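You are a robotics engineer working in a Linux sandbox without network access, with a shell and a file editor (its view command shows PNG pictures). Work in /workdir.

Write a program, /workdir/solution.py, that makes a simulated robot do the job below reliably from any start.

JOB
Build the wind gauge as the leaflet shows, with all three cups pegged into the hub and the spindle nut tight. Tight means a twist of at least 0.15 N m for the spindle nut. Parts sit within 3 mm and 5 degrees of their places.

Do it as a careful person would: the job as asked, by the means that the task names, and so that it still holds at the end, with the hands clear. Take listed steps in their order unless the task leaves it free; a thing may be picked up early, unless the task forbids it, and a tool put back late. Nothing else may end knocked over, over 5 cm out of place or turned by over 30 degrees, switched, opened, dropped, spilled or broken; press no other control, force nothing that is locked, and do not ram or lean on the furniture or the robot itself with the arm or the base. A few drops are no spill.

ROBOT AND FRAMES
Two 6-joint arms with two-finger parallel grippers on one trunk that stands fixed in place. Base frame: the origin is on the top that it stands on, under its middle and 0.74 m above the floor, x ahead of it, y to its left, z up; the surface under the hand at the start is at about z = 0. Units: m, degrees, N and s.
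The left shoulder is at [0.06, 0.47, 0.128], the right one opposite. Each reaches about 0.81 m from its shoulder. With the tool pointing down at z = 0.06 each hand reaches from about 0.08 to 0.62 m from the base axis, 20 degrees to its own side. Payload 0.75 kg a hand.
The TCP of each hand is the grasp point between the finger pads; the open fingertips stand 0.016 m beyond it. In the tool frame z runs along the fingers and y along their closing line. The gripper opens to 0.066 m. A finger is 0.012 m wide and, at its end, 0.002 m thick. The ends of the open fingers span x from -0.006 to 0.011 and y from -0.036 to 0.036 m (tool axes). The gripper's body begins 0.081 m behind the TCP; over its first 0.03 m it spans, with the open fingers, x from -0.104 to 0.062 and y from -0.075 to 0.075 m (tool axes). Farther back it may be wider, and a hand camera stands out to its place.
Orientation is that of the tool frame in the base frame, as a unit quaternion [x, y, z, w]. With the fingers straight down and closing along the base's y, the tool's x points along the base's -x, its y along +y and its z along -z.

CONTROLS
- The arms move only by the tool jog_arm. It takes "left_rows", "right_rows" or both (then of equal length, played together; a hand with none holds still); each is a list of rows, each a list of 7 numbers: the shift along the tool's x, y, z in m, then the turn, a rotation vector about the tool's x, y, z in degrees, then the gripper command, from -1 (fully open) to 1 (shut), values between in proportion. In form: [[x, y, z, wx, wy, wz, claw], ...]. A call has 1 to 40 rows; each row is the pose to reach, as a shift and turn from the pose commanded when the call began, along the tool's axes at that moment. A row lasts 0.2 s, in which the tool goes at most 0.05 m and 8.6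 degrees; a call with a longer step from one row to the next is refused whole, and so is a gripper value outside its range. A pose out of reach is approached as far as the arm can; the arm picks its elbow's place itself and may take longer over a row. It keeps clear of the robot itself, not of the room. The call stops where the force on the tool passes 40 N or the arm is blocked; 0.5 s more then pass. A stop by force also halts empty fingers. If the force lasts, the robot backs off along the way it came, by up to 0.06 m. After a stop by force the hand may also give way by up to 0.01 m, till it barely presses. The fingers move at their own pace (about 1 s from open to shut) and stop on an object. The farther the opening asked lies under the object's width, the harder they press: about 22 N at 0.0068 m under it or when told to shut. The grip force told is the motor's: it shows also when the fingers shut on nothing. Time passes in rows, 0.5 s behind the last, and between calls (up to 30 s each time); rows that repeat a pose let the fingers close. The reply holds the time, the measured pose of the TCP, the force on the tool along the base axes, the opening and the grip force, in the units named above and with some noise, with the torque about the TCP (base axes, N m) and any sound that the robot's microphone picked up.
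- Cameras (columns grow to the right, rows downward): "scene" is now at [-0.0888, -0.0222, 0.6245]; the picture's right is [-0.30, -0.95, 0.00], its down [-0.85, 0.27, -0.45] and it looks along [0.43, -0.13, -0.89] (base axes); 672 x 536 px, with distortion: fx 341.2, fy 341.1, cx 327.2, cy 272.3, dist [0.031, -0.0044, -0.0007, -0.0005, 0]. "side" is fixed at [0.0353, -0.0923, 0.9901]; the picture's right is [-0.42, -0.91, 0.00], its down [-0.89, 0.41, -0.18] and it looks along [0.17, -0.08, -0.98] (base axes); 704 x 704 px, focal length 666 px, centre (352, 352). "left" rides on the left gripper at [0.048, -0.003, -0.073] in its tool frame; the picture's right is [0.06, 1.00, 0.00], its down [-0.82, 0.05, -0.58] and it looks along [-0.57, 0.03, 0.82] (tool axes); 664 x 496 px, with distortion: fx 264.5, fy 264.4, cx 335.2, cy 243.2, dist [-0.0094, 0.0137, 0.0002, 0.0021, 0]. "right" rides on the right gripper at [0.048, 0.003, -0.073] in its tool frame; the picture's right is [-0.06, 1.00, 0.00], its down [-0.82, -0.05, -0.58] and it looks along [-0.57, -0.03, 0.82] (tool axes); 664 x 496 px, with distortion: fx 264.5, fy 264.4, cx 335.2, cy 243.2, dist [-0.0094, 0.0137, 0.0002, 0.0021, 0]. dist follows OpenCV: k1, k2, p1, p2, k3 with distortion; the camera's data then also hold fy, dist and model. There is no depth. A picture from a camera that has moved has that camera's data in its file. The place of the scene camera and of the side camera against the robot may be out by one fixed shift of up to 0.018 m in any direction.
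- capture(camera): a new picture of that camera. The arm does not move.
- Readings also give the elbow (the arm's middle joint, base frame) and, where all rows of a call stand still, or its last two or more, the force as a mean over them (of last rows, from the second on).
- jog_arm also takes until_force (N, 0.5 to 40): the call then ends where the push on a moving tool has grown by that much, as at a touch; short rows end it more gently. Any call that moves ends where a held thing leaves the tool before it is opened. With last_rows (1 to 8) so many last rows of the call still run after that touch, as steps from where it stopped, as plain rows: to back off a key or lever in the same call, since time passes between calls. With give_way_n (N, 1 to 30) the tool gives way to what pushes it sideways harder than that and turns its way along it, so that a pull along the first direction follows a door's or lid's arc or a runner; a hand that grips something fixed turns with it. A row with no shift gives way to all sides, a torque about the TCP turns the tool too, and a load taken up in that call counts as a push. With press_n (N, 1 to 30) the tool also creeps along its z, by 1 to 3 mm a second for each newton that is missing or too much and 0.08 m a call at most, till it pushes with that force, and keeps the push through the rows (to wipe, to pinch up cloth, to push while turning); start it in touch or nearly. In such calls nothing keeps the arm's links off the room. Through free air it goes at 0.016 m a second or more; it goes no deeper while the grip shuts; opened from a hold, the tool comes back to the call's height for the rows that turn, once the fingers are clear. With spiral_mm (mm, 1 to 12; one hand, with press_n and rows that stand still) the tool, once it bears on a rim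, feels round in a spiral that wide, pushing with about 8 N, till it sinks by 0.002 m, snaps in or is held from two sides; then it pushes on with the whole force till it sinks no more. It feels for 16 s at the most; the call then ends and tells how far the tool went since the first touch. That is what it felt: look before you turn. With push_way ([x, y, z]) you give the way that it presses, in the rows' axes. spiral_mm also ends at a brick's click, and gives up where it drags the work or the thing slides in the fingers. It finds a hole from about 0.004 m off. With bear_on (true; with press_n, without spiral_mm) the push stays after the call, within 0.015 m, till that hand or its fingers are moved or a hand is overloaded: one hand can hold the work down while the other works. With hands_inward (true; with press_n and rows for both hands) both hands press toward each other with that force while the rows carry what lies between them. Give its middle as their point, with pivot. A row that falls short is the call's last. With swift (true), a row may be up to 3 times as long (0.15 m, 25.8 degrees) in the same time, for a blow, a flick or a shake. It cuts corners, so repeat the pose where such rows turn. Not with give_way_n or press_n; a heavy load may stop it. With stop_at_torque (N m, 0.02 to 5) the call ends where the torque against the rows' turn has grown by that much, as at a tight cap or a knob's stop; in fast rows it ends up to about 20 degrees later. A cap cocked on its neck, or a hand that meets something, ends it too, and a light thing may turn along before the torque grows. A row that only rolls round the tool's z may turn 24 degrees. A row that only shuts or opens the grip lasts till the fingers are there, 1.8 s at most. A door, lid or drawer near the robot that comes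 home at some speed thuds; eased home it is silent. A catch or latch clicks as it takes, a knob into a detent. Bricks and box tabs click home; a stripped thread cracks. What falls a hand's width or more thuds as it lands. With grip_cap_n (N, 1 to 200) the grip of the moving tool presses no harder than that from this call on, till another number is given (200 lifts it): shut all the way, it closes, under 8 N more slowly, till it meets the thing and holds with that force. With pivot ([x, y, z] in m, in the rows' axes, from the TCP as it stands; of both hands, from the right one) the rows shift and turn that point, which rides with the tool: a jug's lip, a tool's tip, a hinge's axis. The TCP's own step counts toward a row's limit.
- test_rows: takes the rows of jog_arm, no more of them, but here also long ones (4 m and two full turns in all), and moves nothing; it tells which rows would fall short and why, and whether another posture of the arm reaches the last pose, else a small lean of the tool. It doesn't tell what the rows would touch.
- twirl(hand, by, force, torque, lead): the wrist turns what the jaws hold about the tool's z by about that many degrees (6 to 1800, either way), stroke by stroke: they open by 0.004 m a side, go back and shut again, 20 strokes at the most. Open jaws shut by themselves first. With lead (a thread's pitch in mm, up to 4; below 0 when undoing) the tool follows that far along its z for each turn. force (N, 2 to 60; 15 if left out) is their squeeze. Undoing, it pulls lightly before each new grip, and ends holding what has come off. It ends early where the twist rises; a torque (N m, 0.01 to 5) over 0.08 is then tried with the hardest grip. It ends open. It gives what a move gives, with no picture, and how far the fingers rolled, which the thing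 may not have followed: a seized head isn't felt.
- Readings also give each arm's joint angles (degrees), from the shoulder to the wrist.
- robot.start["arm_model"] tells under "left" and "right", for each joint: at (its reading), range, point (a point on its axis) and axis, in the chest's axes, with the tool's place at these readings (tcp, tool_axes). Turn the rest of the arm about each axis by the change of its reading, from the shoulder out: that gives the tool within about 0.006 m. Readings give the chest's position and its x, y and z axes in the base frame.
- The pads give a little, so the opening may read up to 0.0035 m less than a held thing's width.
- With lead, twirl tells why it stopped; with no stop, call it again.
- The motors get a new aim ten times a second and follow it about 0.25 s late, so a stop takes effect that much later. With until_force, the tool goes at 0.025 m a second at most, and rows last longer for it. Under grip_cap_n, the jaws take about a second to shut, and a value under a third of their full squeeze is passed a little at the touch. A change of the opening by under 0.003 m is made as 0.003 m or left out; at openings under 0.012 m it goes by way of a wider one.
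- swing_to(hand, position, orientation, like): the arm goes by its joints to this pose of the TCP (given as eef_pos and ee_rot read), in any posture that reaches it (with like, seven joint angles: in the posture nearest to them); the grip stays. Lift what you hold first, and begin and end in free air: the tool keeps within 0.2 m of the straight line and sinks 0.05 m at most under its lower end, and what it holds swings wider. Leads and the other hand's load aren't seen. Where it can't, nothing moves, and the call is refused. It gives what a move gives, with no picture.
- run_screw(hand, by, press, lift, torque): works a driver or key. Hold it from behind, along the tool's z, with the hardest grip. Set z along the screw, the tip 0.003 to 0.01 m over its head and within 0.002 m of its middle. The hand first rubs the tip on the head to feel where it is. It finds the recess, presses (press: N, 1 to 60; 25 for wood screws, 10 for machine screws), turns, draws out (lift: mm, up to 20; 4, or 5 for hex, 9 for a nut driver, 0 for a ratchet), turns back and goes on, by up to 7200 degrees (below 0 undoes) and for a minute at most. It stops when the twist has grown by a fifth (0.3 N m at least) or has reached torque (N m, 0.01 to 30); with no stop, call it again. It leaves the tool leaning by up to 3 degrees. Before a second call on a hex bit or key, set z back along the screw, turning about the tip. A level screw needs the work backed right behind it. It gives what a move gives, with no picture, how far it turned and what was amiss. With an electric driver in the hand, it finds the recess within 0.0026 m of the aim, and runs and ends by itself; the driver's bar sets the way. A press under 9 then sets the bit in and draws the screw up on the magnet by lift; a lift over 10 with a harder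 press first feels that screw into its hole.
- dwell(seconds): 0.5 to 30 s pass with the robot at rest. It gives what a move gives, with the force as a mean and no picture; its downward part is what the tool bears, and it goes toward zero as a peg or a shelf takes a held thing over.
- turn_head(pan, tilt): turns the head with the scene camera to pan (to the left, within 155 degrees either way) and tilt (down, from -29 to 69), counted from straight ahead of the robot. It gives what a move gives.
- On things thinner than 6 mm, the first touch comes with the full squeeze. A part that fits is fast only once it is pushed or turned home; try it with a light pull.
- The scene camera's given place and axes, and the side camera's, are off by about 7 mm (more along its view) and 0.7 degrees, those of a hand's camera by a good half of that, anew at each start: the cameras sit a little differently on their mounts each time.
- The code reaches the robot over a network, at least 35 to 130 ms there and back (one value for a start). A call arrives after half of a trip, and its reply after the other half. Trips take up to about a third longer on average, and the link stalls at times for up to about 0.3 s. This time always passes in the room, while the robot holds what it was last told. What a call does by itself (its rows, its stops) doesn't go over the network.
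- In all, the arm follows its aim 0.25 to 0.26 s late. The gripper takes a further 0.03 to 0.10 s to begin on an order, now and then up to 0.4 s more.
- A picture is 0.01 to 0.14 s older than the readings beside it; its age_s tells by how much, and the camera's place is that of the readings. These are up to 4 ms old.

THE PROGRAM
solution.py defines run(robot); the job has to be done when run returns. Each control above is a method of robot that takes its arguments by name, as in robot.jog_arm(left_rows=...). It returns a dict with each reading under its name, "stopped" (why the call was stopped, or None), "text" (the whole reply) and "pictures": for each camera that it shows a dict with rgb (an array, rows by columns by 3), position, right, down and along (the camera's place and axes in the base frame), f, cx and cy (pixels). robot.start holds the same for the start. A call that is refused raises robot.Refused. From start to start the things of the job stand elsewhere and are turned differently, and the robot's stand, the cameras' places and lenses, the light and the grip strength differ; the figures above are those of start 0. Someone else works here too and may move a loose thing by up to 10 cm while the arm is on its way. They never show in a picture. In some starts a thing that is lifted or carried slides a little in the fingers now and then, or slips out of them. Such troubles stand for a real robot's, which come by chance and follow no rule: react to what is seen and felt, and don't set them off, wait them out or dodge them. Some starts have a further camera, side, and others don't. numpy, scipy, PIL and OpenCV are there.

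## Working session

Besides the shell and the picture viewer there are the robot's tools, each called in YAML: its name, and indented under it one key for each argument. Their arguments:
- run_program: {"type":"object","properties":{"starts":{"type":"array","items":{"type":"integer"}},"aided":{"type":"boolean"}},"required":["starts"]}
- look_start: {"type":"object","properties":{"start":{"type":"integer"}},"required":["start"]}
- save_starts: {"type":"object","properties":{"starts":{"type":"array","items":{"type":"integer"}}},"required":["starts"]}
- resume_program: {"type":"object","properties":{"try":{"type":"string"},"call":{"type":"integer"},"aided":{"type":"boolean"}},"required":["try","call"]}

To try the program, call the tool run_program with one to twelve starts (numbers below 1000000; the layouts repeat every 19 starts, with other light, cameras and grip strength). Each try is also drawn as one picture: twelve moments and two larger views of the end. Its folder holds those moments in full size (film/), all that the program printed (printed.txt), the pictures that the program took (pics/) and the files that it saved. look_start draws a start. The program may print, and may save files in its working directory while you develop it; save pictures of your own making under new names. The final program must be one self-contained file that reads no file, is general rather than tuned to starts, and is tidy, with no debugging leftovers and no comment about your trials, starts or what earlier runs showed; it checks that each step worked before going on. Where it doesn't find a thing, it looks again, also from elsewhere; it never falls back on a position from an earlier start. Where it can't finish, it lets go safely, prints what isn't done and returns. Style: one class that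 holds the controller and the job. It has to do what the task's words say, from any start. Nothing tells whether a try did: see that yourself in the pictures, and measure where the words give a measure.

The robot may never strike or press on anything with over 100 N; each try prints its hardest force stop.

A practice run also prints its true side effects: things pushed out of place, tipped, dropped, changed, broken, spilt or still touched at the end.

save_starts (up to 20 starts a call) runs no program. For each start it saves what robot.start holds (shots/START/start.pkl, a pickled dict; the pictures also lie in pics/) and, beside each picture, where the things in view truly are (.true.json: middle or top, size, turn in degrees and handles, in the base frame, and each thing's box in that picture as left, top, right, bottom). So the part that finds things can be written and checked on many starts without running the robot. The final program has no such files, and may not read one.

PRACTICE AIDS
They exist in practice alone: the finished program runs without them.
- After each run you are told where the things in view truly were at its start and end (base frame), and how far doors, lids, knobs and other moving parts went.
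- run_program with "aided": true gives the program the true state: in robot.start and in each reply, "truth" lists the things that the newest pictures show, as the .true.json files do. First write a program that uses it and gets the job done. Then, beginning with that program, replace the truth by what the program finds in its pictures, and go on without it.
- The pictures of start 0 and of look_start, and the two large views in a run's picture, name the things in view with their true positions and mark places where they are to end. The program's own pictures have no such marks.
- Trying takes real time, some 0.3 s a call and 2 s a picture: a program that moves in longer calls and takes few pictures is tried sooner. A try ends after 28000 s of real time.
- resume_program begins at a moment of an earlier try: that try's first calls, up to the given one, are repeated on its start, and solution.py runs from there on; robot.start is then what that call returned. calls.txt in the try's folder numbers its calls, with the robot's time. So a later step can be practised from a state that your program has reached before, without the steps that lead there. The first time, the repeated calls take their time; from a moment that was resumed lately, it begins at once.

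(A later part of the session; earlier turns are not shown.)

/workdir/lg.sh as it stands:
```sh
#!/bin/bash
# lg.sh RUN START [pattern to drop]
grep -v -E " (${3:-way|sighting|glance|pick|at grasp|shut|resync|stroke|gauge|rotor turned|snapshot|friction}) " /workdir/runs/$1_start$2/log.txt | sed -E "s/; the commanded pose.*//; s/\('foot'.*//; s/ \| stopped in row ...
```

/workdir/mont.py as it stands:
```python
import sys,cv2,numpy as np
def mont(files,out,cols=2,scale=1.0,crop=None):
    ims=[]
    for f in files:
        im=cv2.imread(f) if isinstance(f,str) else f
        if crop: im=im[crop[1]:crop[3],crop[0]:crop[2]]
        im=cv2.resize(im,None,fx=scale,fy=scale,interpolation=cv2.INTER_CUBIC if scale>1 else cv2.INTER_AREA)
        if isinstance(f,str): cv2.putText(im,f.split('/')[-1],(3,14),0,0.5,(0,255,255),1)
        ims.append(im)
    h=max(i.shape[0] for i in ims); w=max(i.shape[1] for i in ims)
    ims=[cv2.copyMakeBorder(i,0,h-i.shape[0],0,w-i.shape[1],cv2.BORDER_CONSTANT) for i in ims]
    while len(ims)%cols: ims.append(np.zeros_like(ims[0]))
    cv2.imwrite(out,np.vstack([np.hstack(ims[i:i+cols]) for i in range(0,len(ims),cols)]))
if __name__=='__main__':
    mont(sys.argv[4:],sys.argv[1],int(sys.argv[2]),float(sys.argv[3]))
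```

```bash
cd /workdir && cat src/g_handling.py
```

```text
    # ------------------------------------------------------------ handling the parts

    def pick(self, plan):
        """Goes to a part, correcting its place on the way, and grips it."""
        arm, thing, grasp = plan.arm, plan.thing, plan.grasp
        back = lambda distance: thing.T @ grasp.T @ shift(-distance * Z)
        self.travel(arm, plan.q)
        self.forget(thing)
        for distance, opening, reach in ((0.07, OPEN, 14), (0.03, wide(grasp.width), 3)):
            self.set_jaws(arm, opening)
            self.settle(arm, back(distance), distance / 25)
            view = self.look(arm)
            T = self.search(thing, [view], [thing.T], grid(span(reach, 1), span(reach, 1), [0]) * MM)[0][1]
            lean = 2 if tilt(T) > 0.5 else 0.01
            T, share = self.refine(thing, T, [view], (2, 2, 0.6, lean, lean, 4), (4, 3, 2, 2))
            log_fit('pick', thing, [view], share, gap(thing.T, T) * U, T=T)
            if share < max(0.5 - 0.05 * self.setbacks, 0.3):
                raise Setback(f'the {thing.kind} is no longer where it was')
            thing.T = T
        self.settle(arm, back(0.012), 0.8 * MM, 4)
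        self.settle(arm, back(0), 1.2 * MM, 2)
        log('at grasp', gap(back(0), self.tool(arm)) * U)
        self.grip(arm, grasp.width)
        self.things.append(thing)
        arm.held, arm.hold = thing, inv(self.tool(arm)) @ thing.T
        arm.hold[1, 3] -= apply(arm.hold @ grasp.T, PAD)[1]

    def lift(self, arm):
        thing = arm.held
        on_spindle = thing.kind != 'cup' and norm(thing.T[:2, 3] - self.foot.T[:2, 3]) < 0.015
        self.slide(arm, shift(max(0.03, on_spindle * (SPINDLE_TIP + 0.015 - thing.T[2, 3])) * Z) @ self.tool(arm), 0.03)
        self.sight_load(arm, self.look(arm))

    def sight_load(self, arm, view):
        """Sees how the held part sits in the fingers."""
        thing, tool = arm.held, self.tool(arm)
        fit = lambda T: self.refine(thing, T, [view], (1.5, 0.4, 0.8, 1, 3, 1), (5, 3, 2, 2), tool[:3, :3])
        T, share = fit(tool @ arm.hold)
        if share < 0.8:
            swung = [tool @ shift(PAD) @ pose(about(Y, a)) @ shift(-PAD) @ arm.hold for a in span(30, 5)]
            found = self.search(thing, [view], swung, grid(span(9, 1), [0], span(7, 1)) * MM @ tool[:3, :3].T)
            T, share = max([(T, share + 0.1)] + [fit(T) for _, T in found[:3]], key=lambda f: f[1])
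        log_fit('load', thing, [view], share, gap(arm.hold, inv(tool) @ T) * U, T=T)
        if share > 0.5:
            arm.hold = inv(tool) @ T

    def let_go(self, arm, leave):
        thing, arm.held = arm.held, None
        thing.T = self.tool(arm) @ arm.hold
        self.set_jaws(arm, wide(arm.opening))
        self.slide(arm, leave)

    def set_aside(self, arm):
        """Puts the held part down in a free place: the right way up, or else on its side, or else upside down."""
        thing, points, best = arm.held, self.obstacles(), (np.inf, None, None)
        up = arm.hold[:3, :3] @ (BOWL_UP[2] if thing.kind == 'cup' else Z)
        rests = ((0, 0), (170, 5)) if thing.kind == 'cup' else ((0, 0), (86, 25), (180, 50))
        for rank, place in enumerate(self.free_places(arm)[:8]):
            for yaw, lean in grid(np.arange(0, 360, 30), span(65, 5)):
                R = down(yaw, lean)
                corners = apply(arm.hold, thing.shape.V) @ R.T
                T = pose(R, place - np.r_[(corners.min(0) + corners.max(0))[:2] / 2, corners[:, 2].min() - 1.5 * MM])
                own = rank + min(cost + ((angle(R @ up, Z) - rest) / 8) ** 2 for rest, cost in rests) + self.whim()
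                if own < best[0]:
                    cost, q = self.effort(arm, [shift(0.06 * Z) @ T, T, T @ shift(-0.05 * Z)], points, wide(arm.opening), best[0] - own)
                    best = best if q is None else (own + cost, q, T)
        _, q, T = best
        if q is None:
            raise Setback(f'there is no place to put the {thing.kind} down')
        self.travel(arm, q)
        self.sight_load(arm, self.look(arm))
        corners = apply(T @ arm.hold, thing.shape.V)
        T = shift((1.5 * MM - np.min(corners[:, 2] - self.ground(corners, 0))) * Z) @ T
        self.settle(arm, shift(0.012 * Z) @ T, 1.5 * MM, 3)
        self.settle(arm, T, 1.2 * MM, 2)
        self.let_go(arm, T @ shift(-0.05 * Z))
        self.forget(thing)
        self.inspect(thing.kind, apply(thing.T, thing.shape.heart), None)

    def lower(self, arm, goal, height):
        """Lowers the held part from that height over the goal, feeling round where it bears on a rim. Tells whether it got there."""
        start, felt = height, 0
        enough = 3.2 * MM if arm.held.kind in ('cup', 'nut') else 5 * MM
        while height > 0:
            height = max(height - (3 * MM if start - height < 0.032 or height < 0.008 else 6 * MM), 0)
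            self.slide(arm, shift(height * Z) @ goal, 0.02)
            left = self.tool(arm)[2, 3] - goal[2, 3]
            if left > max(height + 2.8 * MM, enough):
                log('blocked', left / MM, height / MM)
                if felt == 2:
                    break
                felt += 1
                self.jog(arm, [arm.aim] * 2, press_n=6, spiral_mm=4, push_way=(-arm.aim[2, :3]).tolist())
                height = self.tool(arm)[2, 3] - goal[2, 3]
                log('felt', gap(goal, self.tool(arm)) * U)
                if height > left - 1.5 * MM:
                    break
                goal = shift(gap(goal, self.tool(arm))[:3] * [1, 1, 0]) @ goal
        log('lowered', arm.held.kind, (self.tool(arm)[2, 3] - goal[2, 3]) / MM)
        return self.tool(arm)[2, 3] - goal[2, 3] < enough

    def put_on(self, arm):
        """Brings the held part over the spindle or a socket, as the hand's camera shows it, and lowers it there."""
        thing = arm.held
        for _ in range(4):
            _, q, seat = self.best_seat(arm, thing.kind, arm.hold, self.seats(thing))
            if seat is None:
                break
            planned = self.way_in(thing.kind, seat.T, arm.hold)
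            self.travel(arm, q)
            self.settle(arm, planned[0], 2 * MM, 3)
            view = self.look(arm)
            self.sight_load(arm, view)
            self.find_turn([view], 24)
            T = self.register(view) @ (self.nearest_seat(thing.kind, seat.T) if thing.kind == 'cup' else seat.T)
            _, high, over, there, leave = self.way_in(thing.kind, T, arm.hold)
            if norm(gap(planned[3], there)[3:]) > 10 * DEG:
                continue
            height = RIMS[thing.kind] + 4 * MM - PARTS[thing.kind].seat
            self.slide(arm, high)
            self.settle(arm, over, 1.5 * MM, 3)
            self.settle(arm, shift(height * Z) @ there, 0.4 * MM)
            log_truth('over', arm)
            if self.lower(arm, there, height):
                return self.let_go(arm, leave)
            self.slide(arm, high, 0.03)
        self.set_aside(arm)
        raise Setback(f'the {thing.kind} had to be put down for a better hold')

    def push_home(self, arm):
        """Lowers a part that was stuck on its way down."""
        thing, tool = arm.held, self.tool(arm)
        height = max(thing.T[2, 3] - PARTS[thing.kind].seat, 3 * MM)
        self.lower(arm, shift(-height * Z) @ tool, height)
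        self.let_go(arm, self.way_in(thing.kind, self.tool(arm) @ arm.hold, arm.hold)[-1])

    # ------------------------------------------------------------ checking the gauge

    def register(self, view):
        """Sets a view right against the gauge, and refines the rotor's turn. Gives the move that the gauge seemed to have made."""
        seen = [t for t in self.things if t.fitted and t.kind in ('foot', 'bearing', 'hub', 'cap')]
        top = apply(self.foot.T, 0.1 * Z)
        across = unit(np.cross(top - view.T[:3, 3], view.T[:3, 1]))
        shifts = grid(span(10, 1), span(10, 1)) * MM @ [across, unit(np.cross(top - view.T[:3, 3], across))]
        score = sum(self.scores(t, [view], [t.T], shifts)[0] for t in seen) - 5 * norm(shifts)
        whole = lambda x: shift(top + shifts[score.argmax()]) @ nudge(np.r_[x[:5], 0]) @ shift(-top)
        place = lambda x, t: inv(view.T) @ whole(x) @ self.spin(x[5] / DEG * (t.kind == 'hub')) @ t.T
        terms = [(view, t.shape, lambda x, t=t: place(x, t), self.blockers(view, t)) for t in seen]
        x, share = fit_edges(terms, np.array([1.5, 1.5, 1.5, 0.6, 0.6, 4]) * np.repeat([MM, DEG], 3), (6, 4, 3, 2, 2))
        view.T = inv(whole(x)) @ view.T
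        self.note_turn(x[5] / DEG)
        log_fit('gauge', None, [view], share, (apply(whole(x), top) - top) / MM, x[3:] / DEG)
        if share < 0.45:
            raise Setback('the gauge is not where it was')
        return whole(x)

    def turning(self):
        """The hub and the cups on it, also those that are not yet known to sit right."""
        return self.rotor() + [t for t in self.doubtful() if t.kind == 'cup']

    def note_turn(self, degrees):
        for thing in self.turning():
            thing.T = self.spin(degrees) @ thing.T

    def find_turn(self, views, reach):
        """Finds roughly how far the rotor has turned."""
        rotor, things = self.turning(), self.things
        turns = span(reach if 1 < len(rotor) < 4 else min(reach, 60), 3)
        self.things = [t for t in things if not any(t is part for part in rotor)]
        score = sum(self.scores(t, views, [self.spin(by) @ t.T for by in turns], STILL)[:, 0] for t in rotor)
        self.things = things
        log('rotor turned', turns[np.argmax(score - 0.06 * np.abs(turns) / reach)], np.max(score))
        self.note_turn(turns[np.argmax(score - 0.06 * np.abs(turns) / reach)])

    def view_gauge(self):
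        """Looks at the gauge from two sides, and finds it and its rotor's turn anew."""
        point = apply(self.foot.T, 0.11 * Z)
        aim = np.mean([point] + [apply(t.T, t.shape.middle) for t in self.doubtful()], axis=0)
        views = []
        for _ in range(2):
            views.append(self.look_at(aim, views, slant=42, away=0.14))
        best = self.search(self.foot, views, [self.foot.T], grid(span(30, 2), span(30, 2), [0]) * MM)[0][1]
        if norm(gap(self.foot.T, best)[:3]) > 5 * MM:
            self.move_gauge(best @ inv(self.foot.T))
        self.find_turn(views, 180)
        M = shift(np.mean([apply(self.register(view), point) - point for view in views], axis=0) * [1, 1, 0])
        self.move_gauge(M)
        for view in views:
            view.T = M @ view.T
        return views

    def check_gauge(self):
        """Brings the record of what sits on the gauge up to date."""
        views = self.view_gauge()
        for thing in self.doubtful():
            self.forget(thing)
        for cup in self.parts('cup', True) if 'cap' in self.undone() else ():
            shown = np.mean([outline(v, cup.shape, inv(v.T) @ cup.T, self.blockers(v, cup)).shown for v in views])
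            if shown > 0.4 and self.search(cup, views, [cup.T], grid(*[span(6, 2)] * 3) * MM)[0][0] < 0.25 * shown:
                log('absent cup', shown)
                self.forget(cup)
        while self.undone() and self.lacks(self.undone()[0]) and self.confirm(self.undone()[0], views):
            pass

    def confirm(self, kind, views):
        """Looks for a further part of this kind on the gauge, and tells whether there is one that sits right."""
        thing = Record(kind=kind, shape=SHAPES[kind], fitted=False)
        if kind == 'cup':
            poses = [T @ pose(about(Y, droop)) for T in self.free_sockets() for droop in (0, 4)]
            shifts = grid(span(2, 2), span(2, 2), np.arange(-2, 20, 2))
        else:
            poses = [self.foot.T @ pose(about(Z, yaw), PARTS[kind].seat * Z) for yaw in range(0, 120 if kind == 'hub' else 1, 6)]
            shifts = grid([0], [0], np.arange(-8 if kind == 'nut' else 0, (SPINDLE_TIP - PARTS[kind].seat) / MM + 1))
        found = [self.search(thing, views, poses, some * MM)[0] for some in (shifts, shifts[shifts[:, 2] <= 0])]
        thing.T, share = max([self.refine(thing, T, views, (1, 1, 2, 3, 3, 5), (4, 3, 2, 2)) for _, T in found], key=lambda fit: fit[1])
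        seat = self.nearest_seat(kind, thing.T)
        off = gap(seat, thing.T)
        log_fit('confirm', thing, views, share, [f[0] for f in found], off * U)
        if found[0][0] < 0.15 or share < 0.5:
            return False
        thing.fitted = bool(norm(off[:2]) < 3.5 * MM and off[2] < 2.7 * MM and (tilt(thing.T) < 7 or kind in ('bearing', 'nut')))
        if thing.fitted:
            thing.T = shift(off[2] * Z * (kind == 'nut')) @ seat
        self.things.append(thing)
        return thing.fitted

    # ------------------------------------------------------------ turning about the spindle

    def reach_down(self, tips, yaws, by, opening, pivot=0.0):
        """Brings a hand down over the spindle, its fingertips at that height, at one of the yaws from which it can roll on by so much."""
        best, points = (np.inf,), self.obstacles(*self.rotor())
        for arm in self.arms.values():
            for yaw in yaws:
                path = [pose(down(yaw - a), apply(self.foot.T, (tips + 0.016) * Z)) @ shift(-pivot * X) for a in np.linspace(0, by, 9)]
                path.insert(0, shift((SPINDLE_TIP + 0.025 - tips) * Z) @ path[0])
                cost, q = self.effort(arm, path, points, opening, best[0])
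                best = best if q is None else (cost, arm, q, *path[:2])
        if len(best) == 1:
            raise Setback('no hand reaches straight down to the spindle')
        _, arm, q, above, T = best
        self.travel(arm, q)
        self.set_jaws(arm, opening)
        self.settle(arm, above, 1.5 * MM, 3)
        T = pose(T[:3, :3], apply(self.register(self.look(arm)), T[:3, 3]))
        self.settle(arm, shift(0.008 * Z) @ T, 0.8 * MM, 4)
        self.settle(arm, T, 0.8 * MM, 3)
        return arm, T

    def back_off(self, arm, distance):
        """Draws the hand back along its fingers, or straight up with a load, as far as the arm reaches."""
        way = Z if arm.held else -self.tool(arm)[:3, 2]
        goals = [shift(d * way) @ self.tool(arm) for d in np.arange(distance, 0, -0.01)]
        goal = next((T for T in goals if (q := posture_near(arm.base, T, self.joints(arm))) is not None
                     and np.abs(q - self.joints(arm)).max() < 50 * DEG), None)
        if goal is not None:
            self.slide(arm, goal, 0.04)

    def turn_rotor(self, degrees):
        """Turns the rotor by the hub's boss or, once the cups hide that, by pushing a cup's arm with the fingertips."""
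        if self.free_sockets():
            width, yaws = PARTS['hub'].width, [heading(T[:3, 0]) + side for T in self.free_sockets() for side in (-90, 90)]
            arm, _ = self.reach_down(PARTS['hub'].seat + 0.0255, yaws, -degrees, wide(width), PAD[0])
            self.grip(arm, width)
            self.roll(arm, -degrees, PAD[0])
            self.set_jaws(arm, wide(width))
        else:
            yaws, sweep = [heading(cup.T[:3, 0]) - 35 * np.sign(degrees) for cup in self.parts('cup', True)], degrees + 25 * np.sign(degrees)
            arm, _ = self.reach_down(PARTS['cup'].seat + 0.012, yaws, -sweep, 0, 0.05)
            self.roll(arm, -sweep, 0.05)
            self.roll(arm, 12 * np.sign(degrees), 0.05)
        self.note_turn(degrees)
        self.back_off(arm, 0.06)
        self.check_gauge()

    def tighten(self):
        """Runs the nut down stroke by stroke, then turns it on in small steps till the twist is high enough."""
        width = PARTS['nut'].width
        opening = wide(width)
        arm, T = self.reach_down(0.142, range(0, 360, 5), STROKE, opening)
        friction, twists = [], []
        for _ in range(6):
            self.roll(arm, 3)
            friction.append(arm.twist)
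        log('friction', friction)
        first = self.joints(arm)[5] - 18 * DEG
        for _ in range(20):
            self.roll(arm, (first - self.joints(arm)[5]) / DEG)
            self.settle(arm, T, 0.8 * MM, 3)
            self.grip(arm, width)
            self.slide(arm, shift(-1.5 * MM * Z) @ self.tool(arm))
            seated = self.roll(arm, STROKE, stop_at_torque=0.05)['stopped']
            log_truth('stroke', arm, seated, arm.twist)
            self.set_jaws(arm, opening)
            if seated:
                self.roll(arm, (first - self.joints(arm)[5]) / DEG)
                self.settle(arm, T @ shift(-PAD[0] * X), 0.6 * MM)
                self.grip(arm, width)
                twists.append(self.feel_twist(arm, np.mean(friction[1:])))
                self.set_jaws(arm, opening)
                if twists[-1] >= FIRM or np.sum(np.array(twists) > (TIGHT + FIRM) / 2 - 0.01) >= 3:
                    break
        self.back_off(arm, 0.04)
        if max(twists, default=0) < TIGHT:
            raise Setback('the nut does not come tight')
        self.parts('nut', True)[0].fitted = False
        self.check_gauge()
        if self.undone() or self.parts('nut', True)[0].T[2, 3] > 0.1412:
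            raise Setback('the nut is not down on the cap')
        self.tight = True

    def feel_twist(self, arm, friction):
        """Turns on in small steps till the twist is firm. Gives the highest twist felt."""
        felt = []
        while len(felt) < 2 or len(felt) < 12 and np.mean(felt[-2:]) < FIRM:
            self.roll(arm, 2.5, PAD[0])
            felt.append(arm.twist - friction)
        log_truth('twist', arm, felt)
        return np.max(np.convolve(felt, [0.5, 0.5], 'valid'))
```

```bash
cd /workdir && cat src/h_job.py; cat build.py; cat ex/torque.py; ls runs/032_start13 runs/032_start13/film; ls runs/032_start13/pics | head -30
```

```text
    # ------------------------------------------------------------ the job

    def undone(self):
        """The kinds of the parts still to be fitted, in the leaflet's order."""
        return [kind for i, kind in enumerate(ORDER) if ORDER[:i + 1].count(kind) > len(self.parts(kind, True))]

    def make_room(self, first):
        """Moves the parts that the finished rotor would keep a hand from, but for the one that is fitted first."""
        rotor = apply(self.foot.T, lathe(*[(r, z) for r in (60, 90, 116) for z in (96, 120, 145)], n=60) * MM)
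        for thing in [t for t in self.things if t.kind in PARTS and not t.fitted and t is not first and norm(t.T[:2, 3] - self.foot.T[:2, 3]) < 0.3]:
            points = self.obstacles(thing)
            now, later = self.picks(thing, points), self.picks(thing, np.vstack([points, rotor]))
            log('room', thing.kind, now and now[0].cost, later and later[0].cost)
            if now and (not later or later[0].cost > now[0].cost + 6):
                self.pick(now[0])
                self.lift(now[0].arm)
                self.set_aside(now[0].arm)

    def fit(self, kind):
        """Takes one step toward fitting a part of this kind."""
        self.survey()
        if not self.parts(kind, False):
            raise Setback(f'the {kind} is not to be seen')
        thing = min(self.parts(kind, False), key=lambda t: norm(t.T[:2, 3] - self.foot.T[:2, 3]) + (tilt(t.T) < 45) + self.whim() / 10)
        if kind == 'cup' and not self.parts('cup', True) and not self.setbacks:
            self.make_room(thing)
        off = gap(self.nearest_seat(kind, thing.T), thing.T)
        stuck = norm(off[:2]) < 5 * MM and 0.07 < thing.T[2, 3] < RIMS[kind] - 2 * MM and tilt(thing.T) < 15
        plan = self.plan(thing, [0] if stuck else span(150, 15))
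        if plan and plan.seat and plan.seat.turn:
            self.turn_rotor(plan.seat.turn)
            plan = self.plan(thing)
        if plan is None:
            if self.parts('cup', True):
                self.turn_rotor(50)
            self.forget(thing)
            raise Setback(f'no hand can get at the {kind}')
        log('plan', kind, plan.arm.hand, plan.cost, plan.total, plan.q / DEG, plan.grasp.T[:3, 2])
        self.pick(plan)
        if stuck:
            self.push_home(plan.arm)
        else:
            self.lift(plan.arm)
            self.put_on(plan.arm)
        before = len(self.undone())
        self.check_gauge()
        if len(self.undone()) >= before:
            raise Setback(f'the {kind} does not sit right')

    def free_hands(self):
        """Takes the hands out of the work and puts down what they hold."""
        for arm in self.arms.values():
            if not arm.parked:
                if not arm.held and arm.claw == 1 and arm.opening > 3 * MM:
                    self.set_jaws(arm, min(arm.opening + 0.016, OPEN))
                self.back_off(arm, 0.08)
                if arm.held:
                    self.set_aside(arm)

    def recover(self):
        """Finds out how things stand after a setback."""
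        self.free_hands()
        if self.calibrated:
            try:
                self.check_gauge()
            except Setback:
                self.find_foot()
                self.check_gauge()

    def build(self):
        troubled, total = False, 0
        while not self.tight and self.setbacks < 8 and total < 25:
            try:
                if troubled:
                    self.recover()
                    troubled = False
                if not self.calibrated:
                    self.calibrate()
                    self.calibrated = True
                    self.survey()
                elif self.undone():
                    self.fit(self.undone()[0])
                else:
                    self.tighten()
                self.setbacks = 0
                log_state(self)
            except (Setback, self.robot.Refused) as why:
                print('Setback:', why)
                troubled, total, self.setbacks = True, total + 1, self.setbacks + 1
        self.finish()

    def finish(self):
        """Lets go, takes the hands clear and tells how the job stands."""
        try:
            if not self.tight:
                self.free_hands()
            for arm in self.arms.values():
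                self.park(arm)
        except (Setback, self.robot.Refused) as why:
            print('The hands could not be taken clear:', why)
        if self.tight:
            print('The wind gauge is built and its nut is tight.')
        else:
            print('Not done:', ', '.join([f'fitting the {kind}' for kind in self.undone()] + ['tightening the nut']))


def run(robot):
    WindGaugeBuilder(robot).build()
"""build.py final | dev [stop=N] [from=run:call] [ex=script.py]: concatenates src into solution.py."""
import sys, glob, base64, zlib, re
parts = [open(f).read().strip('\n') for f in sorted(glob.glob('/workdir/src/*.py'))]
text = parts[0]
for p in parts[1:]:
    text += ('\n\n' if p.startswith('    ') else '\n\n\n') + p
text += '\n'
opt = dict(a.split('=') for a in sys.argv[2:])
if sys.argv[1] == 'final':
    text = re.sub(r'^ *log(_\w+)?\(.*\n', '', text, flags=re.M)
else:
    text += f"STOP = {opt.get('stop')}\n"
    if 'from' in opt:
        run, call = opt['from'].split(':')
        d = glob.glob(f'/workdir/runs/{run}*/state{call}.pkl')[0]
        text += f"STATE = {base64.b64encode(zlib.compress(open(d, 'rb').read()))!r}\nSTATE_CALL = {call}\n"
    text += open('/workdir/harness.py').read()
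    if 'ex' in opt: text += open(opt['ex']).read()
open('/workdir/solution.py', 'w').write(text)
compile(text, 'solution.py', 'exec')
print(len(text.split('\n')), 'lines')

def yaws(b):
    tr = b.robot.r.capture(camera='scene')['truth']; b.robot.n += 1
    return {NAMES[t['name']]: t['yaw'] for t in tr if NAMES.get(t['name']) in ('nut', 'foot', 'hub')}
def experiment(b):
    width = PARTS['nut'].width; opening = wide(width)
    arm, T = b.reach_down(0.142, range(0, 360, 5), 90, opening, PAD[0])
    print('before', yaws(b))
    for torque in (0.12, 0.15, 0.18, 0.21, 0.24, 0.27, 0.30):
        b.settle(arm, T @ pose(about(Z, -6)), 0.6 * MM); b.roll(arm, 3); b.roll(arm, 3); free = arm.twist
        b.grip(arm, width); q0 = b.joints(arm)[5]
        line = shift(PAD[0] * X)
        r = b.jog(arm, [arm.aim @ line @ pose(about(Z, a)) @ inv(line) for a in np.arange(1, 40) * 0.7], stop_at_torque=torque)
        print(torque, (r['stopped'] or 'no stop')[:18], 'rolled %.1f' % ((b.joints(arm)[5] - q0) / DEG), 'twist', arm.twist, free, yaws(b))
        b.set_jaws(arm, opening)
runs/032_start13:
calls.txt
film
film.png
log.txt
o0631_gauge0.jpg
pics
printed.txt
solution.py
view631.pkl

runs/032_start13/film:
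00_268s.png
01_315s.png
02_377s.png
03_473s.png
04_558s.png
05_654s.png
06_765s.png
07_900s.png
08_1051s.png
09_1139s.png
10_1186s.png
11_1222s.png
686_right.json
686_right.png
689_right.json
689_right.png
696_scene.json
696_scene.png
706_scene.json
706_scene.png
713_scene.json
713_scene.png
724_scene.json
724_scene.png
737_scene.json
737_scene.png
747_scene.json
747_scene.png
757_scene.json
757_scene.png
768_scene.json
768_scene.png
```

```bash
cd /workdir && python3 mont.py v/m1.png 2 0.9 runs/032_start13/film/07_900s.png runs/032_start13/film/08_1051s.png runs/032_start13/film/09_1139s.png runs/032_start13/film/10_1186s.png; sed -n '620,640p' runs/032_start13/calls.txt | cut -c1-220; cat runs/032_start13/log.txt | cut -c1-200 | head -20; ls runs/027_start13/film
```

```text
620 1095.3 s jog_arm
621 1097.8 s jog_arm
622 1099.0 s swing_to
623 1100.8 s jog_arm
624 1101.8 s jog_arm
625 1101.9 s capture
626 1105.8 s jog_arm
627 1106.8 s jog_arm
628 1106.8 s capture
629 1110.2 s jog_arm
630 1111.6 s jog_arm
631 1111.6 s capture
632 1113.3 s jog_arm
633 1114.3 s jog_arm
634 1115.3 s jog_arm
635 1116.3 s jog_arm
636 1117.3 s jog_arm
637 1118.2 s jog_arm
638 1118.3 s capture
639 1119.5 s jog_arm
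640 1120.5 s jog_arm
628 way 2 2.00 [21.9 25.  70. ]
631 gauge  share 0.85 [0.4 1.1 0.5] [-0.2  0.1  0.8]
646 shut 24.60
647 TEXT jog_arm stopped in row 12 (right hand): the torque grew by the amount asked; the commanded pose is now the measured one
653 shut 24.40
654 TEXT jog_arm stopped in row 4 (right hand): the torque grew by the amount asked; the commanded pose is now the measured one
664 shut 24.40
665 TEXT jog_arm stopped in row 3 (right hand): the torque grew by the amount asked; the commanded pose is now the measured one
677 shut 24.40
678 TEXT jog_arm stopped in row 3 (right hand): the torque grew by the amount asked; the commanded pose is now the measured one
687 shut 24.40
697 shut 24.40
708 shut 24.40
709 TEXT jog_arm stopped in row 3 (right hand): the torque grew by the amount asked; the commanded pose is now the measured one
00_0s.png
01_66s.png
02_106s.png
03_179s.png
04_288s.png
05_388s.png
06_600s.png
07_712s.png
08_857s.png
09_958s.png
10_1038s.png
11_1127s.png
```

View /workdir/v/m1.png

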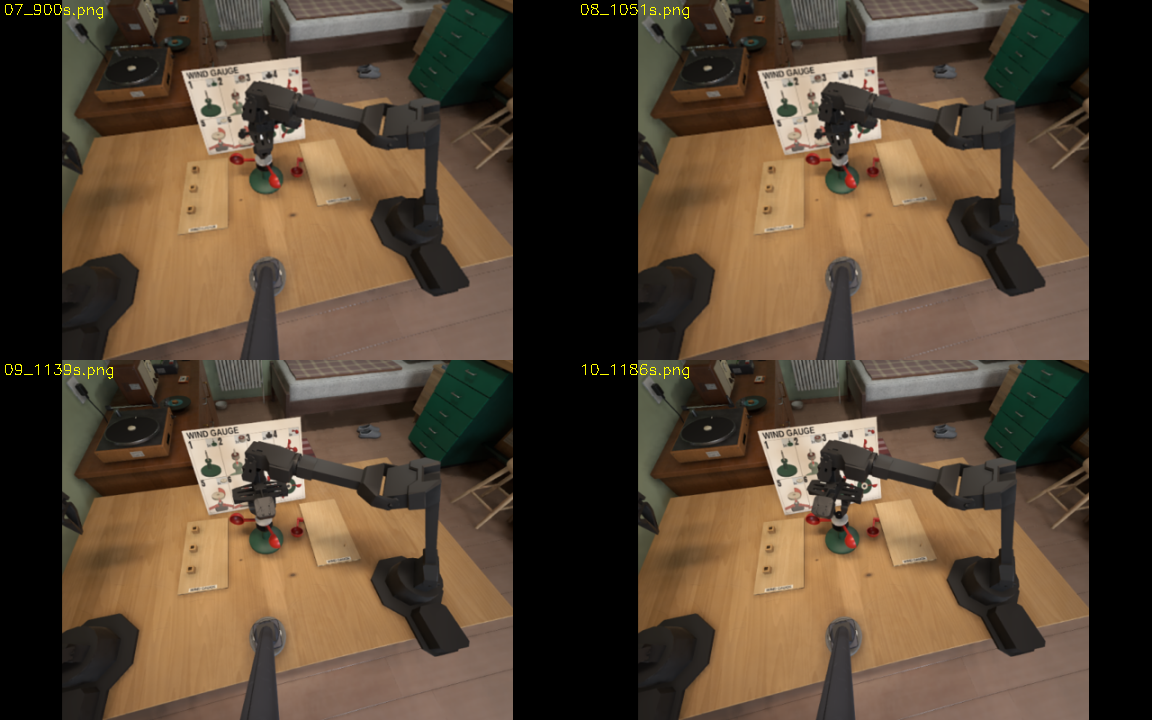

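```bash
cd /workdir && python3 mont.py v/m1.png 3 0.7 runs/032_start13/film/04_558s.png runs/032_start13/film/05_654s.png runs/032_start13/film/06_765s.png runs/027_start13/film/06_600s.png runs/027_start13/film/07_712s.png runs/027_start13/film/08_857s.png; W=150 ./lg.sh 027 13 | sed -n '1,200p' | grep -n -i "plan\|setback\|confirm\|slip\|blocked\|felt\|TEXT" | head -50
```

```text
13:97 plan bearing right 0.71 3.14 [ 54.1   6.5 109.7  -7.6  56.2  42.9] [ 0.2  0.  -1. ]
17:133 blocked 55.10 51.00
18:134 TEXT jog_arm the right tool went since the first touch: [-0.0001, -0.0015, -0.0563]
19:134 felt [ 0.2 -2.5 -1.   2.9 -0.8 -0.7]
21:144 confirm bearing at [334.4 -49.4  86. ] tilt 0 err [-2.6  0.6 -1. ] t0 share 0.79 [0.46 0.46] [-0.3 -0.1 -0.9  0.4  0.  -0. ]
22:144 plan hub right 0.00 0.00 [ 35.7  -2.  114.3  -0.   67.7 -82.5] [ 0.  0. -1.]
27:203 confirm hub at [334.5 -49.6 108.2] tilt 0 err [-2.5  1.4 -1.8] t0 share 0.79 [0.59 0.59] [-0.1 -0.1 -1.4 -0.1 -0.1  0. ]
36:294 plan cup left 1.04 3.89 [-42.7  35.8  62.   -4.2  83.4  95.3] [-0.1 -1.  -0. ]
41:345 confirm cup at [359.3  10.8 115.8] tilt 5 err [-0.7  0.8 -1.2] t4 share 0.90 [0.67 0.67] [ 0.2 -2.   0.5 -5.3  0.4 -0.2]
42:345 plan cup right 0.32 1.96 [ 79.    3.  112.9  -0.3  64.4  49.2] [-0.2 -1.  -0. ]
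46:377 blocked 14.69 11.30
47:378 TEXT jog_arm the right tool went since the first touch: [-0.0007, 0.0006, -0.0151]
48:378 felt [-0.7  0.9 -1.   1.1 -0.5  0.1]
50:389 confirm cup at [270.3 -59.4 116.5] tilt 4 err [-2.7  0.6 -1.5] t4 share 0.75 [0.67 0.61] [ 0.4  0.8  0.   1.6 -3.4 -1.3]
51:389 plan cup left 2.66 3.27 [-29.1   1.  116.9 -28.4  54.3  80.7] [ 0.4  0.  -0.9]
57:445 confirm cup at [376.2 -99.5 117.7] tilt 3 err [-1.8  0.5 -1.3] t2 share 0.93 [0.68 0.68] [-0.9  0.1 -0.1  0.6  2.5  0.2]
58:445 plan cap right 0.59 1.27 [75.9 37.9 60.5  8.8 86.5 60.9] [-0.   0.2 -1. ]
62:480 blocked 23.85 20.50
63:481 TEXT jog_arm the right tool went since the first touch: [0.0, -0.0005, 0.0005]
64:481 felt [ 0.1 -0.7 -0.3  3.4 -1.2  1.7]
66:490 confirm cap at [334.4 -50.  131.9] tilt 1 err [-2.6  1.   0.9] t0 share 0.87 [0.45 0.45] [-0.3 -0.3  0.5  0.3 -0.7  0. ]
67:490 plan nut right 0.00 0.00 [20.1 20.2 87.9 -0.  72.  65.7] [ 0.  0. -1.]
72:527 confirm nut at [334.4 -49.7 150.2] tilt 1 err [-2.6  0.3 -0.8] t0 share 0.81 [0.69 0.69] [-0.3  0.3 -0.8 -0.5  1.1  0. ]
73:601 TEXT jog_arm stopped in row 19 (right hand): the torque grew by the amount asked
75:628 confirm nut at [334.4 -49.8 144. ] tilt 1 err [-2.6  0.2 -1. ] t0 share 0.81 [0.73 0.73] [-0.3  0.4 -7.   0.3  1.3 -0. ]
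```

View /workdir/v/m1.png

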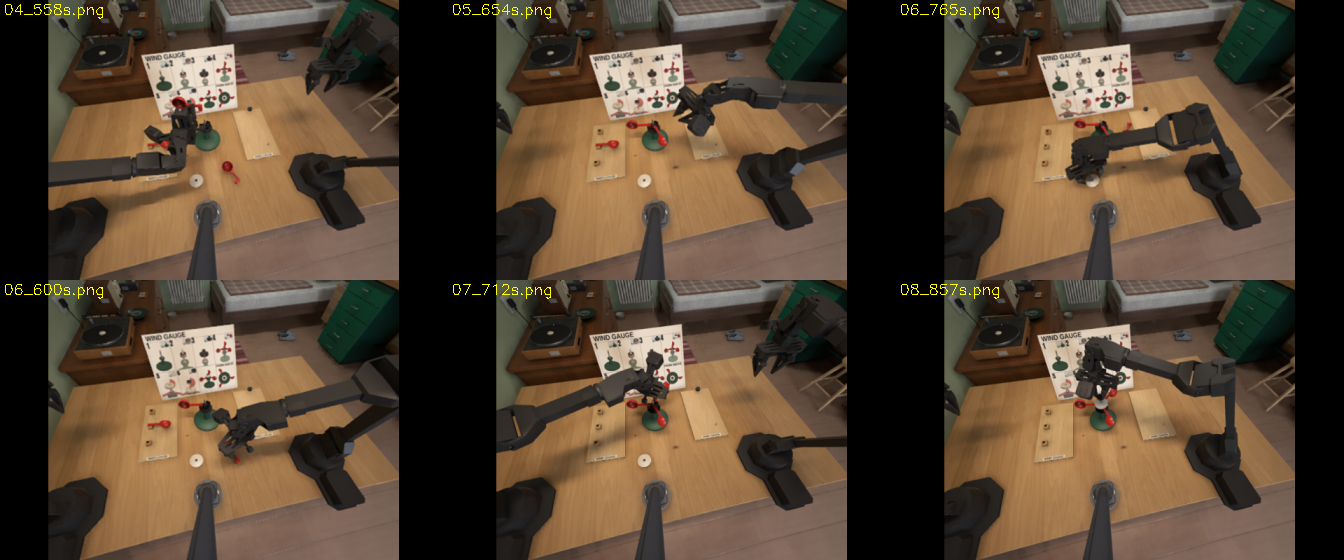

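```bash
cd /workdir; cat lg.sh; cat harness.py | head -120; for s in 20 21 22 23 24 25 26 30 33 34 35; do echo "== $s"; grep -h "friction\|twist\|stroke" runs/031_start$s/log.txt | tail -4 | cut -c1-200; done
```

```text
#!/bin/bash
# lg.sh RUN START [pattern to drop]
grep -v -E " (${3:-way|sighting|glance|pick|at grasp|shut|resync|stroke|gauge|rotor turned|snapshot|friction}) " /workdir/runs/$1_start$2/log.txt | sed -E "s/; the commanded pose.*//; s/\('foot'.*//; s/ \| stopped in row 2.*//" | cut -c1-${W:-150}


# ---- development only
import pickle, base64, zlib, traceback, time
np.set_printoptions(precision=1, suppress=True, linewidth=200)
U = np.array([1e3] * 3 + [57.3] * 3)
NAMES = {'wind gauge foot': 'foot', 'rotor hub': 'hub', 'wind cup': 'cup', 'rain cap': 'cap', 'spindle nut': 'nut', 'ball bearing': 'bearing', 'wind gauge leaflet': 'leaflet'}
B = None
LOG = open('log.txt', 'w')
class Spy:
    def __init__(self, robot):
        self.r, self.start, self.Refused, self.n, self.last, self.truth = robot, robot.start, robot.Refused, 0, robot.start, robot.start.get('truth')
    def __getattr__(self, name):
        def f(**k):
            self.n += 1
            try: r = getattr(self.r, name)(**k)
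            except self.Refused as e:
                self.n -= 1; log('REFUSED', name, str(e)[:300], k if name != 'jog_arm' else ''); raise
            if 'clock' in r: self.last = r
            if r.get('truth'): self.truth = r['truth']
            extra = [l for l in r['text'].split('\n') if not l.startswith(('left_', 'right_', 'clock', 'chest', 'head', 'left joints', 'right joints', 'stops so far')) and l.strip()] if name != 'capture' else []
            if extra: log('TEXT', name, ' | '.join(extra)[:300])
            if 'clock' in r:
                for h in SIDE:
                    if r[h + '_contact_force'][2] > 17 or norm(r[h + '_contact_force']) > 27: log('FORCE', name, h, r[h + '_contact_force'])
            return r
        return f
def fmt(a):
    if isinstance(a, list): return '[' + ' '.join(map(fmt, a)) + ']'
    if isinstance(a, np.floating): a = float(a)
    if isinstance(a, float): return f'{a:.2f}'
    return str(a)
def log(*a):
    print(B.robot.n if B else 0, *map(fmt, a), file=LOG, flush=True)
def truth_of(kind, p):
    c = [th for th in (B.robot.truth or []) if NAMES.get(th['name']) == kind]
    return min(c, key=lambda th: norm(np.array(th['centre']) - p), default=None)
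def centre(thing, T):
    c = thing.shape.middle.copy()
    if thing.kind == 'hub': c[:2] = 0
    return apply(T, c)
def log_fit(tag, thing, views, share, *more, T=None):
    err = ''
    if thing is not None:
        T = thing.T if T is None else T
        th = truth_of(thing.kind, centre(thing, T))
        err = f'{thing.kind} at {centre(thing, T) / MM} tilt {tilt(T):.0f}'
        if th: err += f" err {(centre(thing, T) - th['centre']) / MM} t{th['tilt']}"
    log(tag, err, 'share', float(share), *more)
    for i, v in enumerate(views): overlay(B, v, f'{tag}{i}', thing, T)
def log_truth(tag, arm, *more):
    if B.robot.truth:
        B.robot.truth = B.robot.r.capture(camera='scene').get('truth'); B.robot.n += 1
    out = []
    for kind in ([arm.held.kind] if arm.held else ['nut']) + ['foot']:
        th = truth_of(kind, B.tool(arm)[:3, 3])
        if th: out.append((kind, th['centre'], th['yaw'], th['tilt']))
    log(tag, B.tool(arm)[:3, 3] / MM, *more, *out)
def overlay(b, view, name, thing=None, T=None):
    items = [(t, b.tool(a) @ a.hold if (a := next((a for a in b.arms.values() if a.held is t), None)) else t.T) for t in b.things if t is not thing]
    if thing is not None: items.append((thing, T))
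    im = np.clip(255 * (np.maximum(view.rgb[..., ::-1], 0) / 255) ** 0.7, 0, 255).astype(np.uint8)
    im = cv2.resize(im, None, fx=2, fy=2, interpolation=cv2.INTER_CUBIC)
    items += [(Record(shape=SHAPES['board']), Tb) for Tb in b.boards]
    for t, T in items:
        l = outline(view, t.shape, inv(view.T) @ T, b.blockers(view, t))
        for p, o in zip(l.uv, l.outer):
            cv2.circle(im, tuple((((p + 0.5) * 2 - 0.5) * 16).astype(int)), 14, ((0, 255, 255) if o else (255, 255, 0)) if t is thing or thing is None else (255, 0, 255), -1, cv2.LINE_AA, 4)
    cv2.putText(im, f'{b.robot.n} {name}', (330, 60), 0, 1.0, (255, 0, 0), 2)
    cv2.imwrite(f'o{b.robot.n:04d}_{name}.jpg', im, [1, 85])
def log_state(b):
    d = {k: v for k, v in b.__dict__.items() if k != 'robot'}
    shapes = [t.shape for t in b.things]
    for t in b.things: t.shape = None
    pickle.dump(d, open(f'state{b.robot.n}.pkl', 'wb'))
    for t, s in zip(b.things, shapes): t.shape = s
    log('snapshot', b.undone(), 'clock', b.robot.last.get('clock'), 'cpu', time.process_time())
    if STOP is not None and len(b.undone()) <= STOP: raise SystemExit
_look = WindGaugeBuilder.look
def look(self, arm):
    v = _look(self, arm)
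    pickle.dump(dict(T=v.T, K=v.K, dist=v.dist, rgb=cv2.imencode('.png', np.clip(v.rgb, 0, 255).astype(np.uint8))[1], hand=arm.hand, read=v.read, offset=arm.offset, mount=arm.mount, opening=v.opening, truth=self.robot.truth), open(f'view{self.robot.n}.pkl', 'wb'))
    return v
WindGaugeBuilder.look = look
_print = print
def restore(robot):
    b = WindGaugeBuilder.__new__(WindGaugeBuilder)
    b.__dict__.update(pickle.loads(zlib.decompress(base64.b64decode(STATE))))
    b.robot = Spy(robot); b.robot.n = STATE_CALL
    for t in b.things: t.shape = SHAPES[t.kind]
    for a in b.arms.values(): a.base = getattr(a, 'base', SHOULDER[a.hand])
    if 'clock' in robot.start: b.note(robot.start)
    return b
_init = Setback.__init__
Setback.__init__ = lambda self, *a: (log('SETBACK', *a), _init(self, *a))[1]
def run(robot):
    global B
    B = restore(robot) if 'STATE' in globals() else WindGaugeBuilder(Spy(robot))
    try: (globals().get('experiment') or WindGaugeBuilder.build)(B)
    except SystemExit: pass
    except Exception: print(traceback.format_exc()[-900:]); log(traceback.format_exc())
== 20
496 stroke [329.8 -54.  157. ] None 0.13
504 stroke [330.1 -54.1 157. ] None 0.15
512 stroke [329.6 -54.3 156.3] stopped in row 16 (right hand): the torque grew by the amount asked; the commanded pose is now the measured one -0.30
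526 twist [327.1 -54.2 157.8] [0.16 0.17 0.17 0.19 0.27]
== 21
481 stroke [ 340.6 -149.6  156.5] None 0.12
489 stroke [ 340.5 -150.1  156.1] None 0.14
497 stroke [ 339.7 -151.8  158.6] stopped in row 19 (right hand): the torque grew by the amount asked; the commanded pose is now the measured one -0.27
509 twist [ 338.1 -151.   157.4] [0.16 0.19 0.24 0.25]
== 22
529 stroke [336.3 -51.3 157.6] None 0.14
535 stroke [336.4 -51.1 155.5] None 0.09
543 stroke [336.5 -52.5 157.5] stopped in row 17 (right hand): the torque grew by the amount asked; the commanded pose is now the measured one -0.28
554 twist [333.9 -52.7 157.3] [0.15 0.17 0.22 0.23]
== 23
545 stroke [337.7 -96.7 156.6] None 0.13
553 stroke [337.6 -97.2 155.8] None 0.15
561 stroke [338.1 -98.7 157.2] stopped in row 17 (right hand): the torque grew by the amount asked; the commanded pose is now the measured one -0.31
580 twist [335.2 -98.6 157.1] [0.18 0.22 0.20 0.16 0.11 0.09 0.10 0.17 0.22 0.34]
== 24
568 stroke [288.8 -49.3 157.7] None 0.12
575 stroke [288.8 -49.6 155.4] None 0.13
582 stroke [289.  -50.2 157.3] stopped in row 17 (right hand): the torque grew by the amount asked; the commanded pose is now the measured one -0.31
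591 twist [287.2 -51.  157.9] [0.21 0.16 0.24 0.28]
== 25
692 stroke [ 333.9 -150.3  157.2] None 0.14
698 stroke [ 334.  -149.7  157.9] None 0.13
705 stroke [ 333.9 -150.7  156.7] stopped in row 21 (right hand): the torque grew by the amount asked; the commanded pose is now the measured one -0.31
718 twist [ 330.9 -150.6  158.5] [0.11 0.23 0.24]
== 26
517 stroke [ 339.7 -150.9  156.1] None 0.16
524 stroke [ 339.6 -151.2  156.5] None 0.13
530 stroke [ 339.6 -153.6  158.8] stopped in row 16 (right hand): the torque grew by the amount asked; the commanded pose is now the measured one -0.30
543 twist [ 337.7 -153.3  157.8] [0.18 0.24 0.27]
== 30
514 stroke [282.8 -49.4 156.7] None 0.14
522 stroke [283.2 -50.4 156.1] None 0.12
530 stroke [283.7 -51.7 157.9] stopped in row 20 (right hand): the torque grew by the amount asked; the commanded pose is now the measured one -0.34
542 twist [281.7 -52.6 157.2] [0.26 0.27]
== 33
591 stroke [333.8 -50.5 156.9] None 0.14
599 stroke [333.9 -51.  156.1] None 0.14
605 stroke [334.  -52.3 157.5] stopped in row 17 (right hand): the torque grew by the amount asked; the commanded pose is now the measured one -0.25
621 twist [333.2 -51.8 157.8] [0.10 0.17 0.19 0.07 0.19 0.28]
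== 34
565 stroke [335.3 -97.2 154.2] None 0.11
573 stroke [335.6 -95.7 156.8] None 0.16
581 stroke [335.2 -97.7 153.5] stopped in row 19 (right hand): the torque grew by the amount asked; the commanded pose is now the measured one -0.29
589 twist [333.3 -97.9 157.2] [0.24 0.24]
== 35
584 stroke [334.2 -49.7 157.4] None 0.15
592 stroke [334.  -50.1 159.2] None 0.17
600 stroke [334.5 -52.3 161.6] stopped in row 17 (right hand): the torque grew by the amount asked; the commanded pose is now the measured one -0.25
619 twist [331.1 -51.8 161.2] [-0.00 -0.00 0.16 0.12 0.19 0.21 0.21 0.23 0.27]
```

```bash
cd /workdir && cat runs/032_start13/printed.txt | cut -c1-200; for s in 13 5 9 17 18 0 10 11 12 14; do echo "== $s"; grep -h "friction\|twist\|stroke" runs/027_start$s/log.txt | tail -3 | sed 's/stopped in row/stop/; s/(.* hand): the torque.*measured one//' | cut -c1-230; done
```

```text
before {'hub': -43.0, 'nut': 115.0, 'foot': -90.0}
0.12 stopped in row 12  rolled 6.5 twist -0.12 0.11 {'hub': -43.0, 'nut': 111.0, 'foot': -90.0}
0.15 stopped in row 4 ( rolled 0.6 twist -0.07 0.14 {'hub': -43.0, 'nut': 111.0, 'foot': -90.0}
0.18 stopped in row 3 ( rolled 0.9 twist -0.14 0.12 {'hub': -43.0, 'nut': 111.0, 'foot': -90.0}
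0.21 stopped in row 3 ( rolled 0.4 twist -0.08 0.13 {'hub': -43.0, 'nut': 110.0, 'foot': -90.0}
0.24 no stop rolled 26.4 twist 0.5 0.11 {'hub': -43.0, 'nut': 110.0, 'foot': -90.0}
0.27 no stop rolled 26.8 twist 0.44 0.15 {'hub': -45.0, 'nut': 109.0, 'foot': -91.0}
0.3 stopped in row 3 ( rolled 0.8 twist 0.02 0.13 {'hub': -45.0, 'nut': 109.0, 'foot': -92.0}
== 13
594 stroke [334.8 -48.2 157.5] None 0.11 ('nut', [0.337, -0.05, 0.146], -104.0, 0) ('foot', [0.337, -0.05, 0.076], -90.0, 0)
602 stroke [334.2 -49.8 157.8] stop 19  -0.28 ('nut', [0.337, -0.05, 0.145], 120.0, 0) ('foot', [0.337, -0.05, 0.076], -90.0, 0)
618 twist [334.5 -48.9 160.7] [0.10 0.11 0.17 0.24 0.24] ('nut', [0.337, -0.05, 0.145], 113.0, 0) ('foot', [0.337, -0.05, 0.076], -90.0, 0)
== 5
784 stroke [288.9 -49.4 156.9] None 0.12 ('nut', [0.287, -0.05, 0.146], 178.0, 0) ('foot', [0.287, -0.05, 0.076], -90.0, 0)
791 stroke [289.1 -51.3 156.7] stop 17  -0.27 ('nut', [0.287, -0.05, 0.145], 49.0, 0) ('foot', [0.287, -0.05, 0.076], -90.0, 0)
802 twist [286.3 -51.5 157.2] [0.18 0.28] ('nut', [0.287, -0.05, 0.145], 48.0, 0) ('foot', [0.287, -0.05, 0.076], -90.0, 0)
== 9
744 stroke [ 330.2 -100.4  156.5] None 0.14 ('nut', [0.337, -0.1, 0.146], -124.0, 0) ('foot', [0.337, -0.1, 0.076], -90.0, 0)
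751 stroke [ 330.3 -100.7  156.9] stop 18  -0.21 ('nut', [0.337, -0.1, 0.145], 97.0, 0) ('foot', [0.337, -0.1, 0.076], -90.0, 0)
771 twist [ 327.6 -101.2  158.3] [0.12 0.05 0.10 0.17 0.16 0.18 0.20 0.23 0.26] ('nut', [0.337, -0.1, 0.145], 87.0, 0) ('foot', [0.337, -0.1, 0.076], -90.0, 0)
== 17
578 stroke [339.1 -49.4 161.2] None 0.21 ('nut', [0.337, -0.051, 0.146], 81.0, 0) ('foot', [0.337, -0.051, 0.076], -90.0, 0)
586 stroke [338.9 -50.6 157.9] stop 17  -0.34 ('nut', [0.337, -0.051, 0.145], -38.0, 0) ('foot', [0.337, -0.051, 0.076], -90.0, 0)
605 twist [334.7 -50.2 157.5] [0.17 0.24 0.15 0.13 0.05 0.12 0.21 0.27] ('nut', [0.337, -0.051, 0.145], -44.0, 0) ('foot', [0.337, -0.051, 0.076], -90.0, 0)
== 18
582 stroke [339.4 -49.8 157.4] None 0.14 ('nut', [0.337, -0.05, 0.146], 32.0, 0) ('foot', [0.337, -0.05, 0.076], -90.0, 0)
589 stroke [339.5 -50.4 157.7] stop 17  -0.30 ('nut', [0.337, -0.05, 0.145], -88.0, 0) ('foot', [0.337, -0.05, 0.076], -90.0, 0)
603 twist [337.6 -50.6 159.2] [0.16 0.22 0.23] ('nut', [0.337, -0.05, 0.145], -92.0, 0) ('foot', [0.337, -0.05, 0.076], -90.0, 0)
== 0
597 stroke [333.2 -49.2 157. ] None 0.15 ('nut', [0.337, -0.05, 0.146], 9.0, 0) ('foot', [0.337, -0.05, 0.076], -90.0, 0)
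605 stroke [333.3 -51.  157.3] stop 17  -0.26 ('nut', [0.337, -0.05, 0.145], -109.0, 0) ('foot', [0.337, -0.05, 0.076], -90.0, 0)
622 twist [331.5 -50.8 157.5] [0.12 0.17 0.20 0.21 0.23 0.24] ('nut', [0.337, -0.05, 0.145], -118.0, 0) ('foot', [0.337, -0.05, 0.076], -90.0, 0)
== 10
575 stroke [331.9 -48.8 156.3] None 0.11 ('nut', [0.337, -0.05, 0.146], -129.0, 0) ('foot', [0.337, -0.05, 0.076], -90.0, 0)
583 stroke [332.3 -50.9 157.1] stop 17  -0.18 ('nut', [0.337, -0.05, 0.145], 103.0, 0) ('foot', [0.337, -0.05, 0.076], -90.0, 0)
597 twist [328.9 -51.6 158. ] [0.17 0.21 0.24] ('nut', [0.337, -0.05, 0.145], 101.0, 0) ('foot', [0.337, -0.05, 0.076], -90.0, 0)
== 11
563 stroke [282.9 -53.6 155.1] None 0.15 ('nut', [0.287, -0.05, 0.146], 27.0, 0) ('foot', [0.287, -0.05, 0.076], -90.0, 0)
570 stroke [282.6 -52.6 157.4] stop 18  -0.32 ('nut', [0.287, -0.05, 0.145], -100.0, 0) ('foot', [0.287, -0.05, 0.076], -90.0, 0)
579 twist [279.9 -53.7 158. ] [0.27 0.26] ('nut', [0.287, -0.05, 0.145], -104.0, 0) ('foot', [0.287, -0.05, 0.076], -90.0, 0)
== 12
678 stroke [340.3 -48.5 156.9] None 0.12 ('nut', [0.337, -0.05, 0.146], -14.0, 0) ('foot', [0.337, -0.05, 0.076], -91.0, 0)
685 stroke [340.4 -49.3 156.5] stop 17  -0.34 ('nut', [0.337, -0.05, 0.145], -138.0, 0) ('foot', [0.337, -0.05, 0.076], -91.0, 0)
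699 twist [336.8 -50.7 157. ] [0.18 0.21 0.24] ('nut', [0.337, -0.05, 0.145], -141.0, 0) ('foot', [0.337, -0.05, 0.076], -91.0, 0)
== 14
660 stroke [334.  -50.  157.6] None 0.11 ('nut', [0.337, -0.05, 0.146], 126.0, 0) ('foot', [0.337, -0.05, 0.076], -90.0, 0)
669 stroke [334.4 -50.8 154.1] stop 17  -0.25 ('nut', [0.337, -0.05, 0.145], 7.0, 0) ('foot', [0.337, -0.05, 0.076], -90.0, 0)
688 twist [331.7 -51.6 158.4] [0.12 0.16 0.18 0.15 0.18 0.18 0.26 0.23] ('nut', [0.337, -0.05, 0.145], -3.0, 0) ('foot', [0.337, -0.05, 0.076], -90.0, 0)
```

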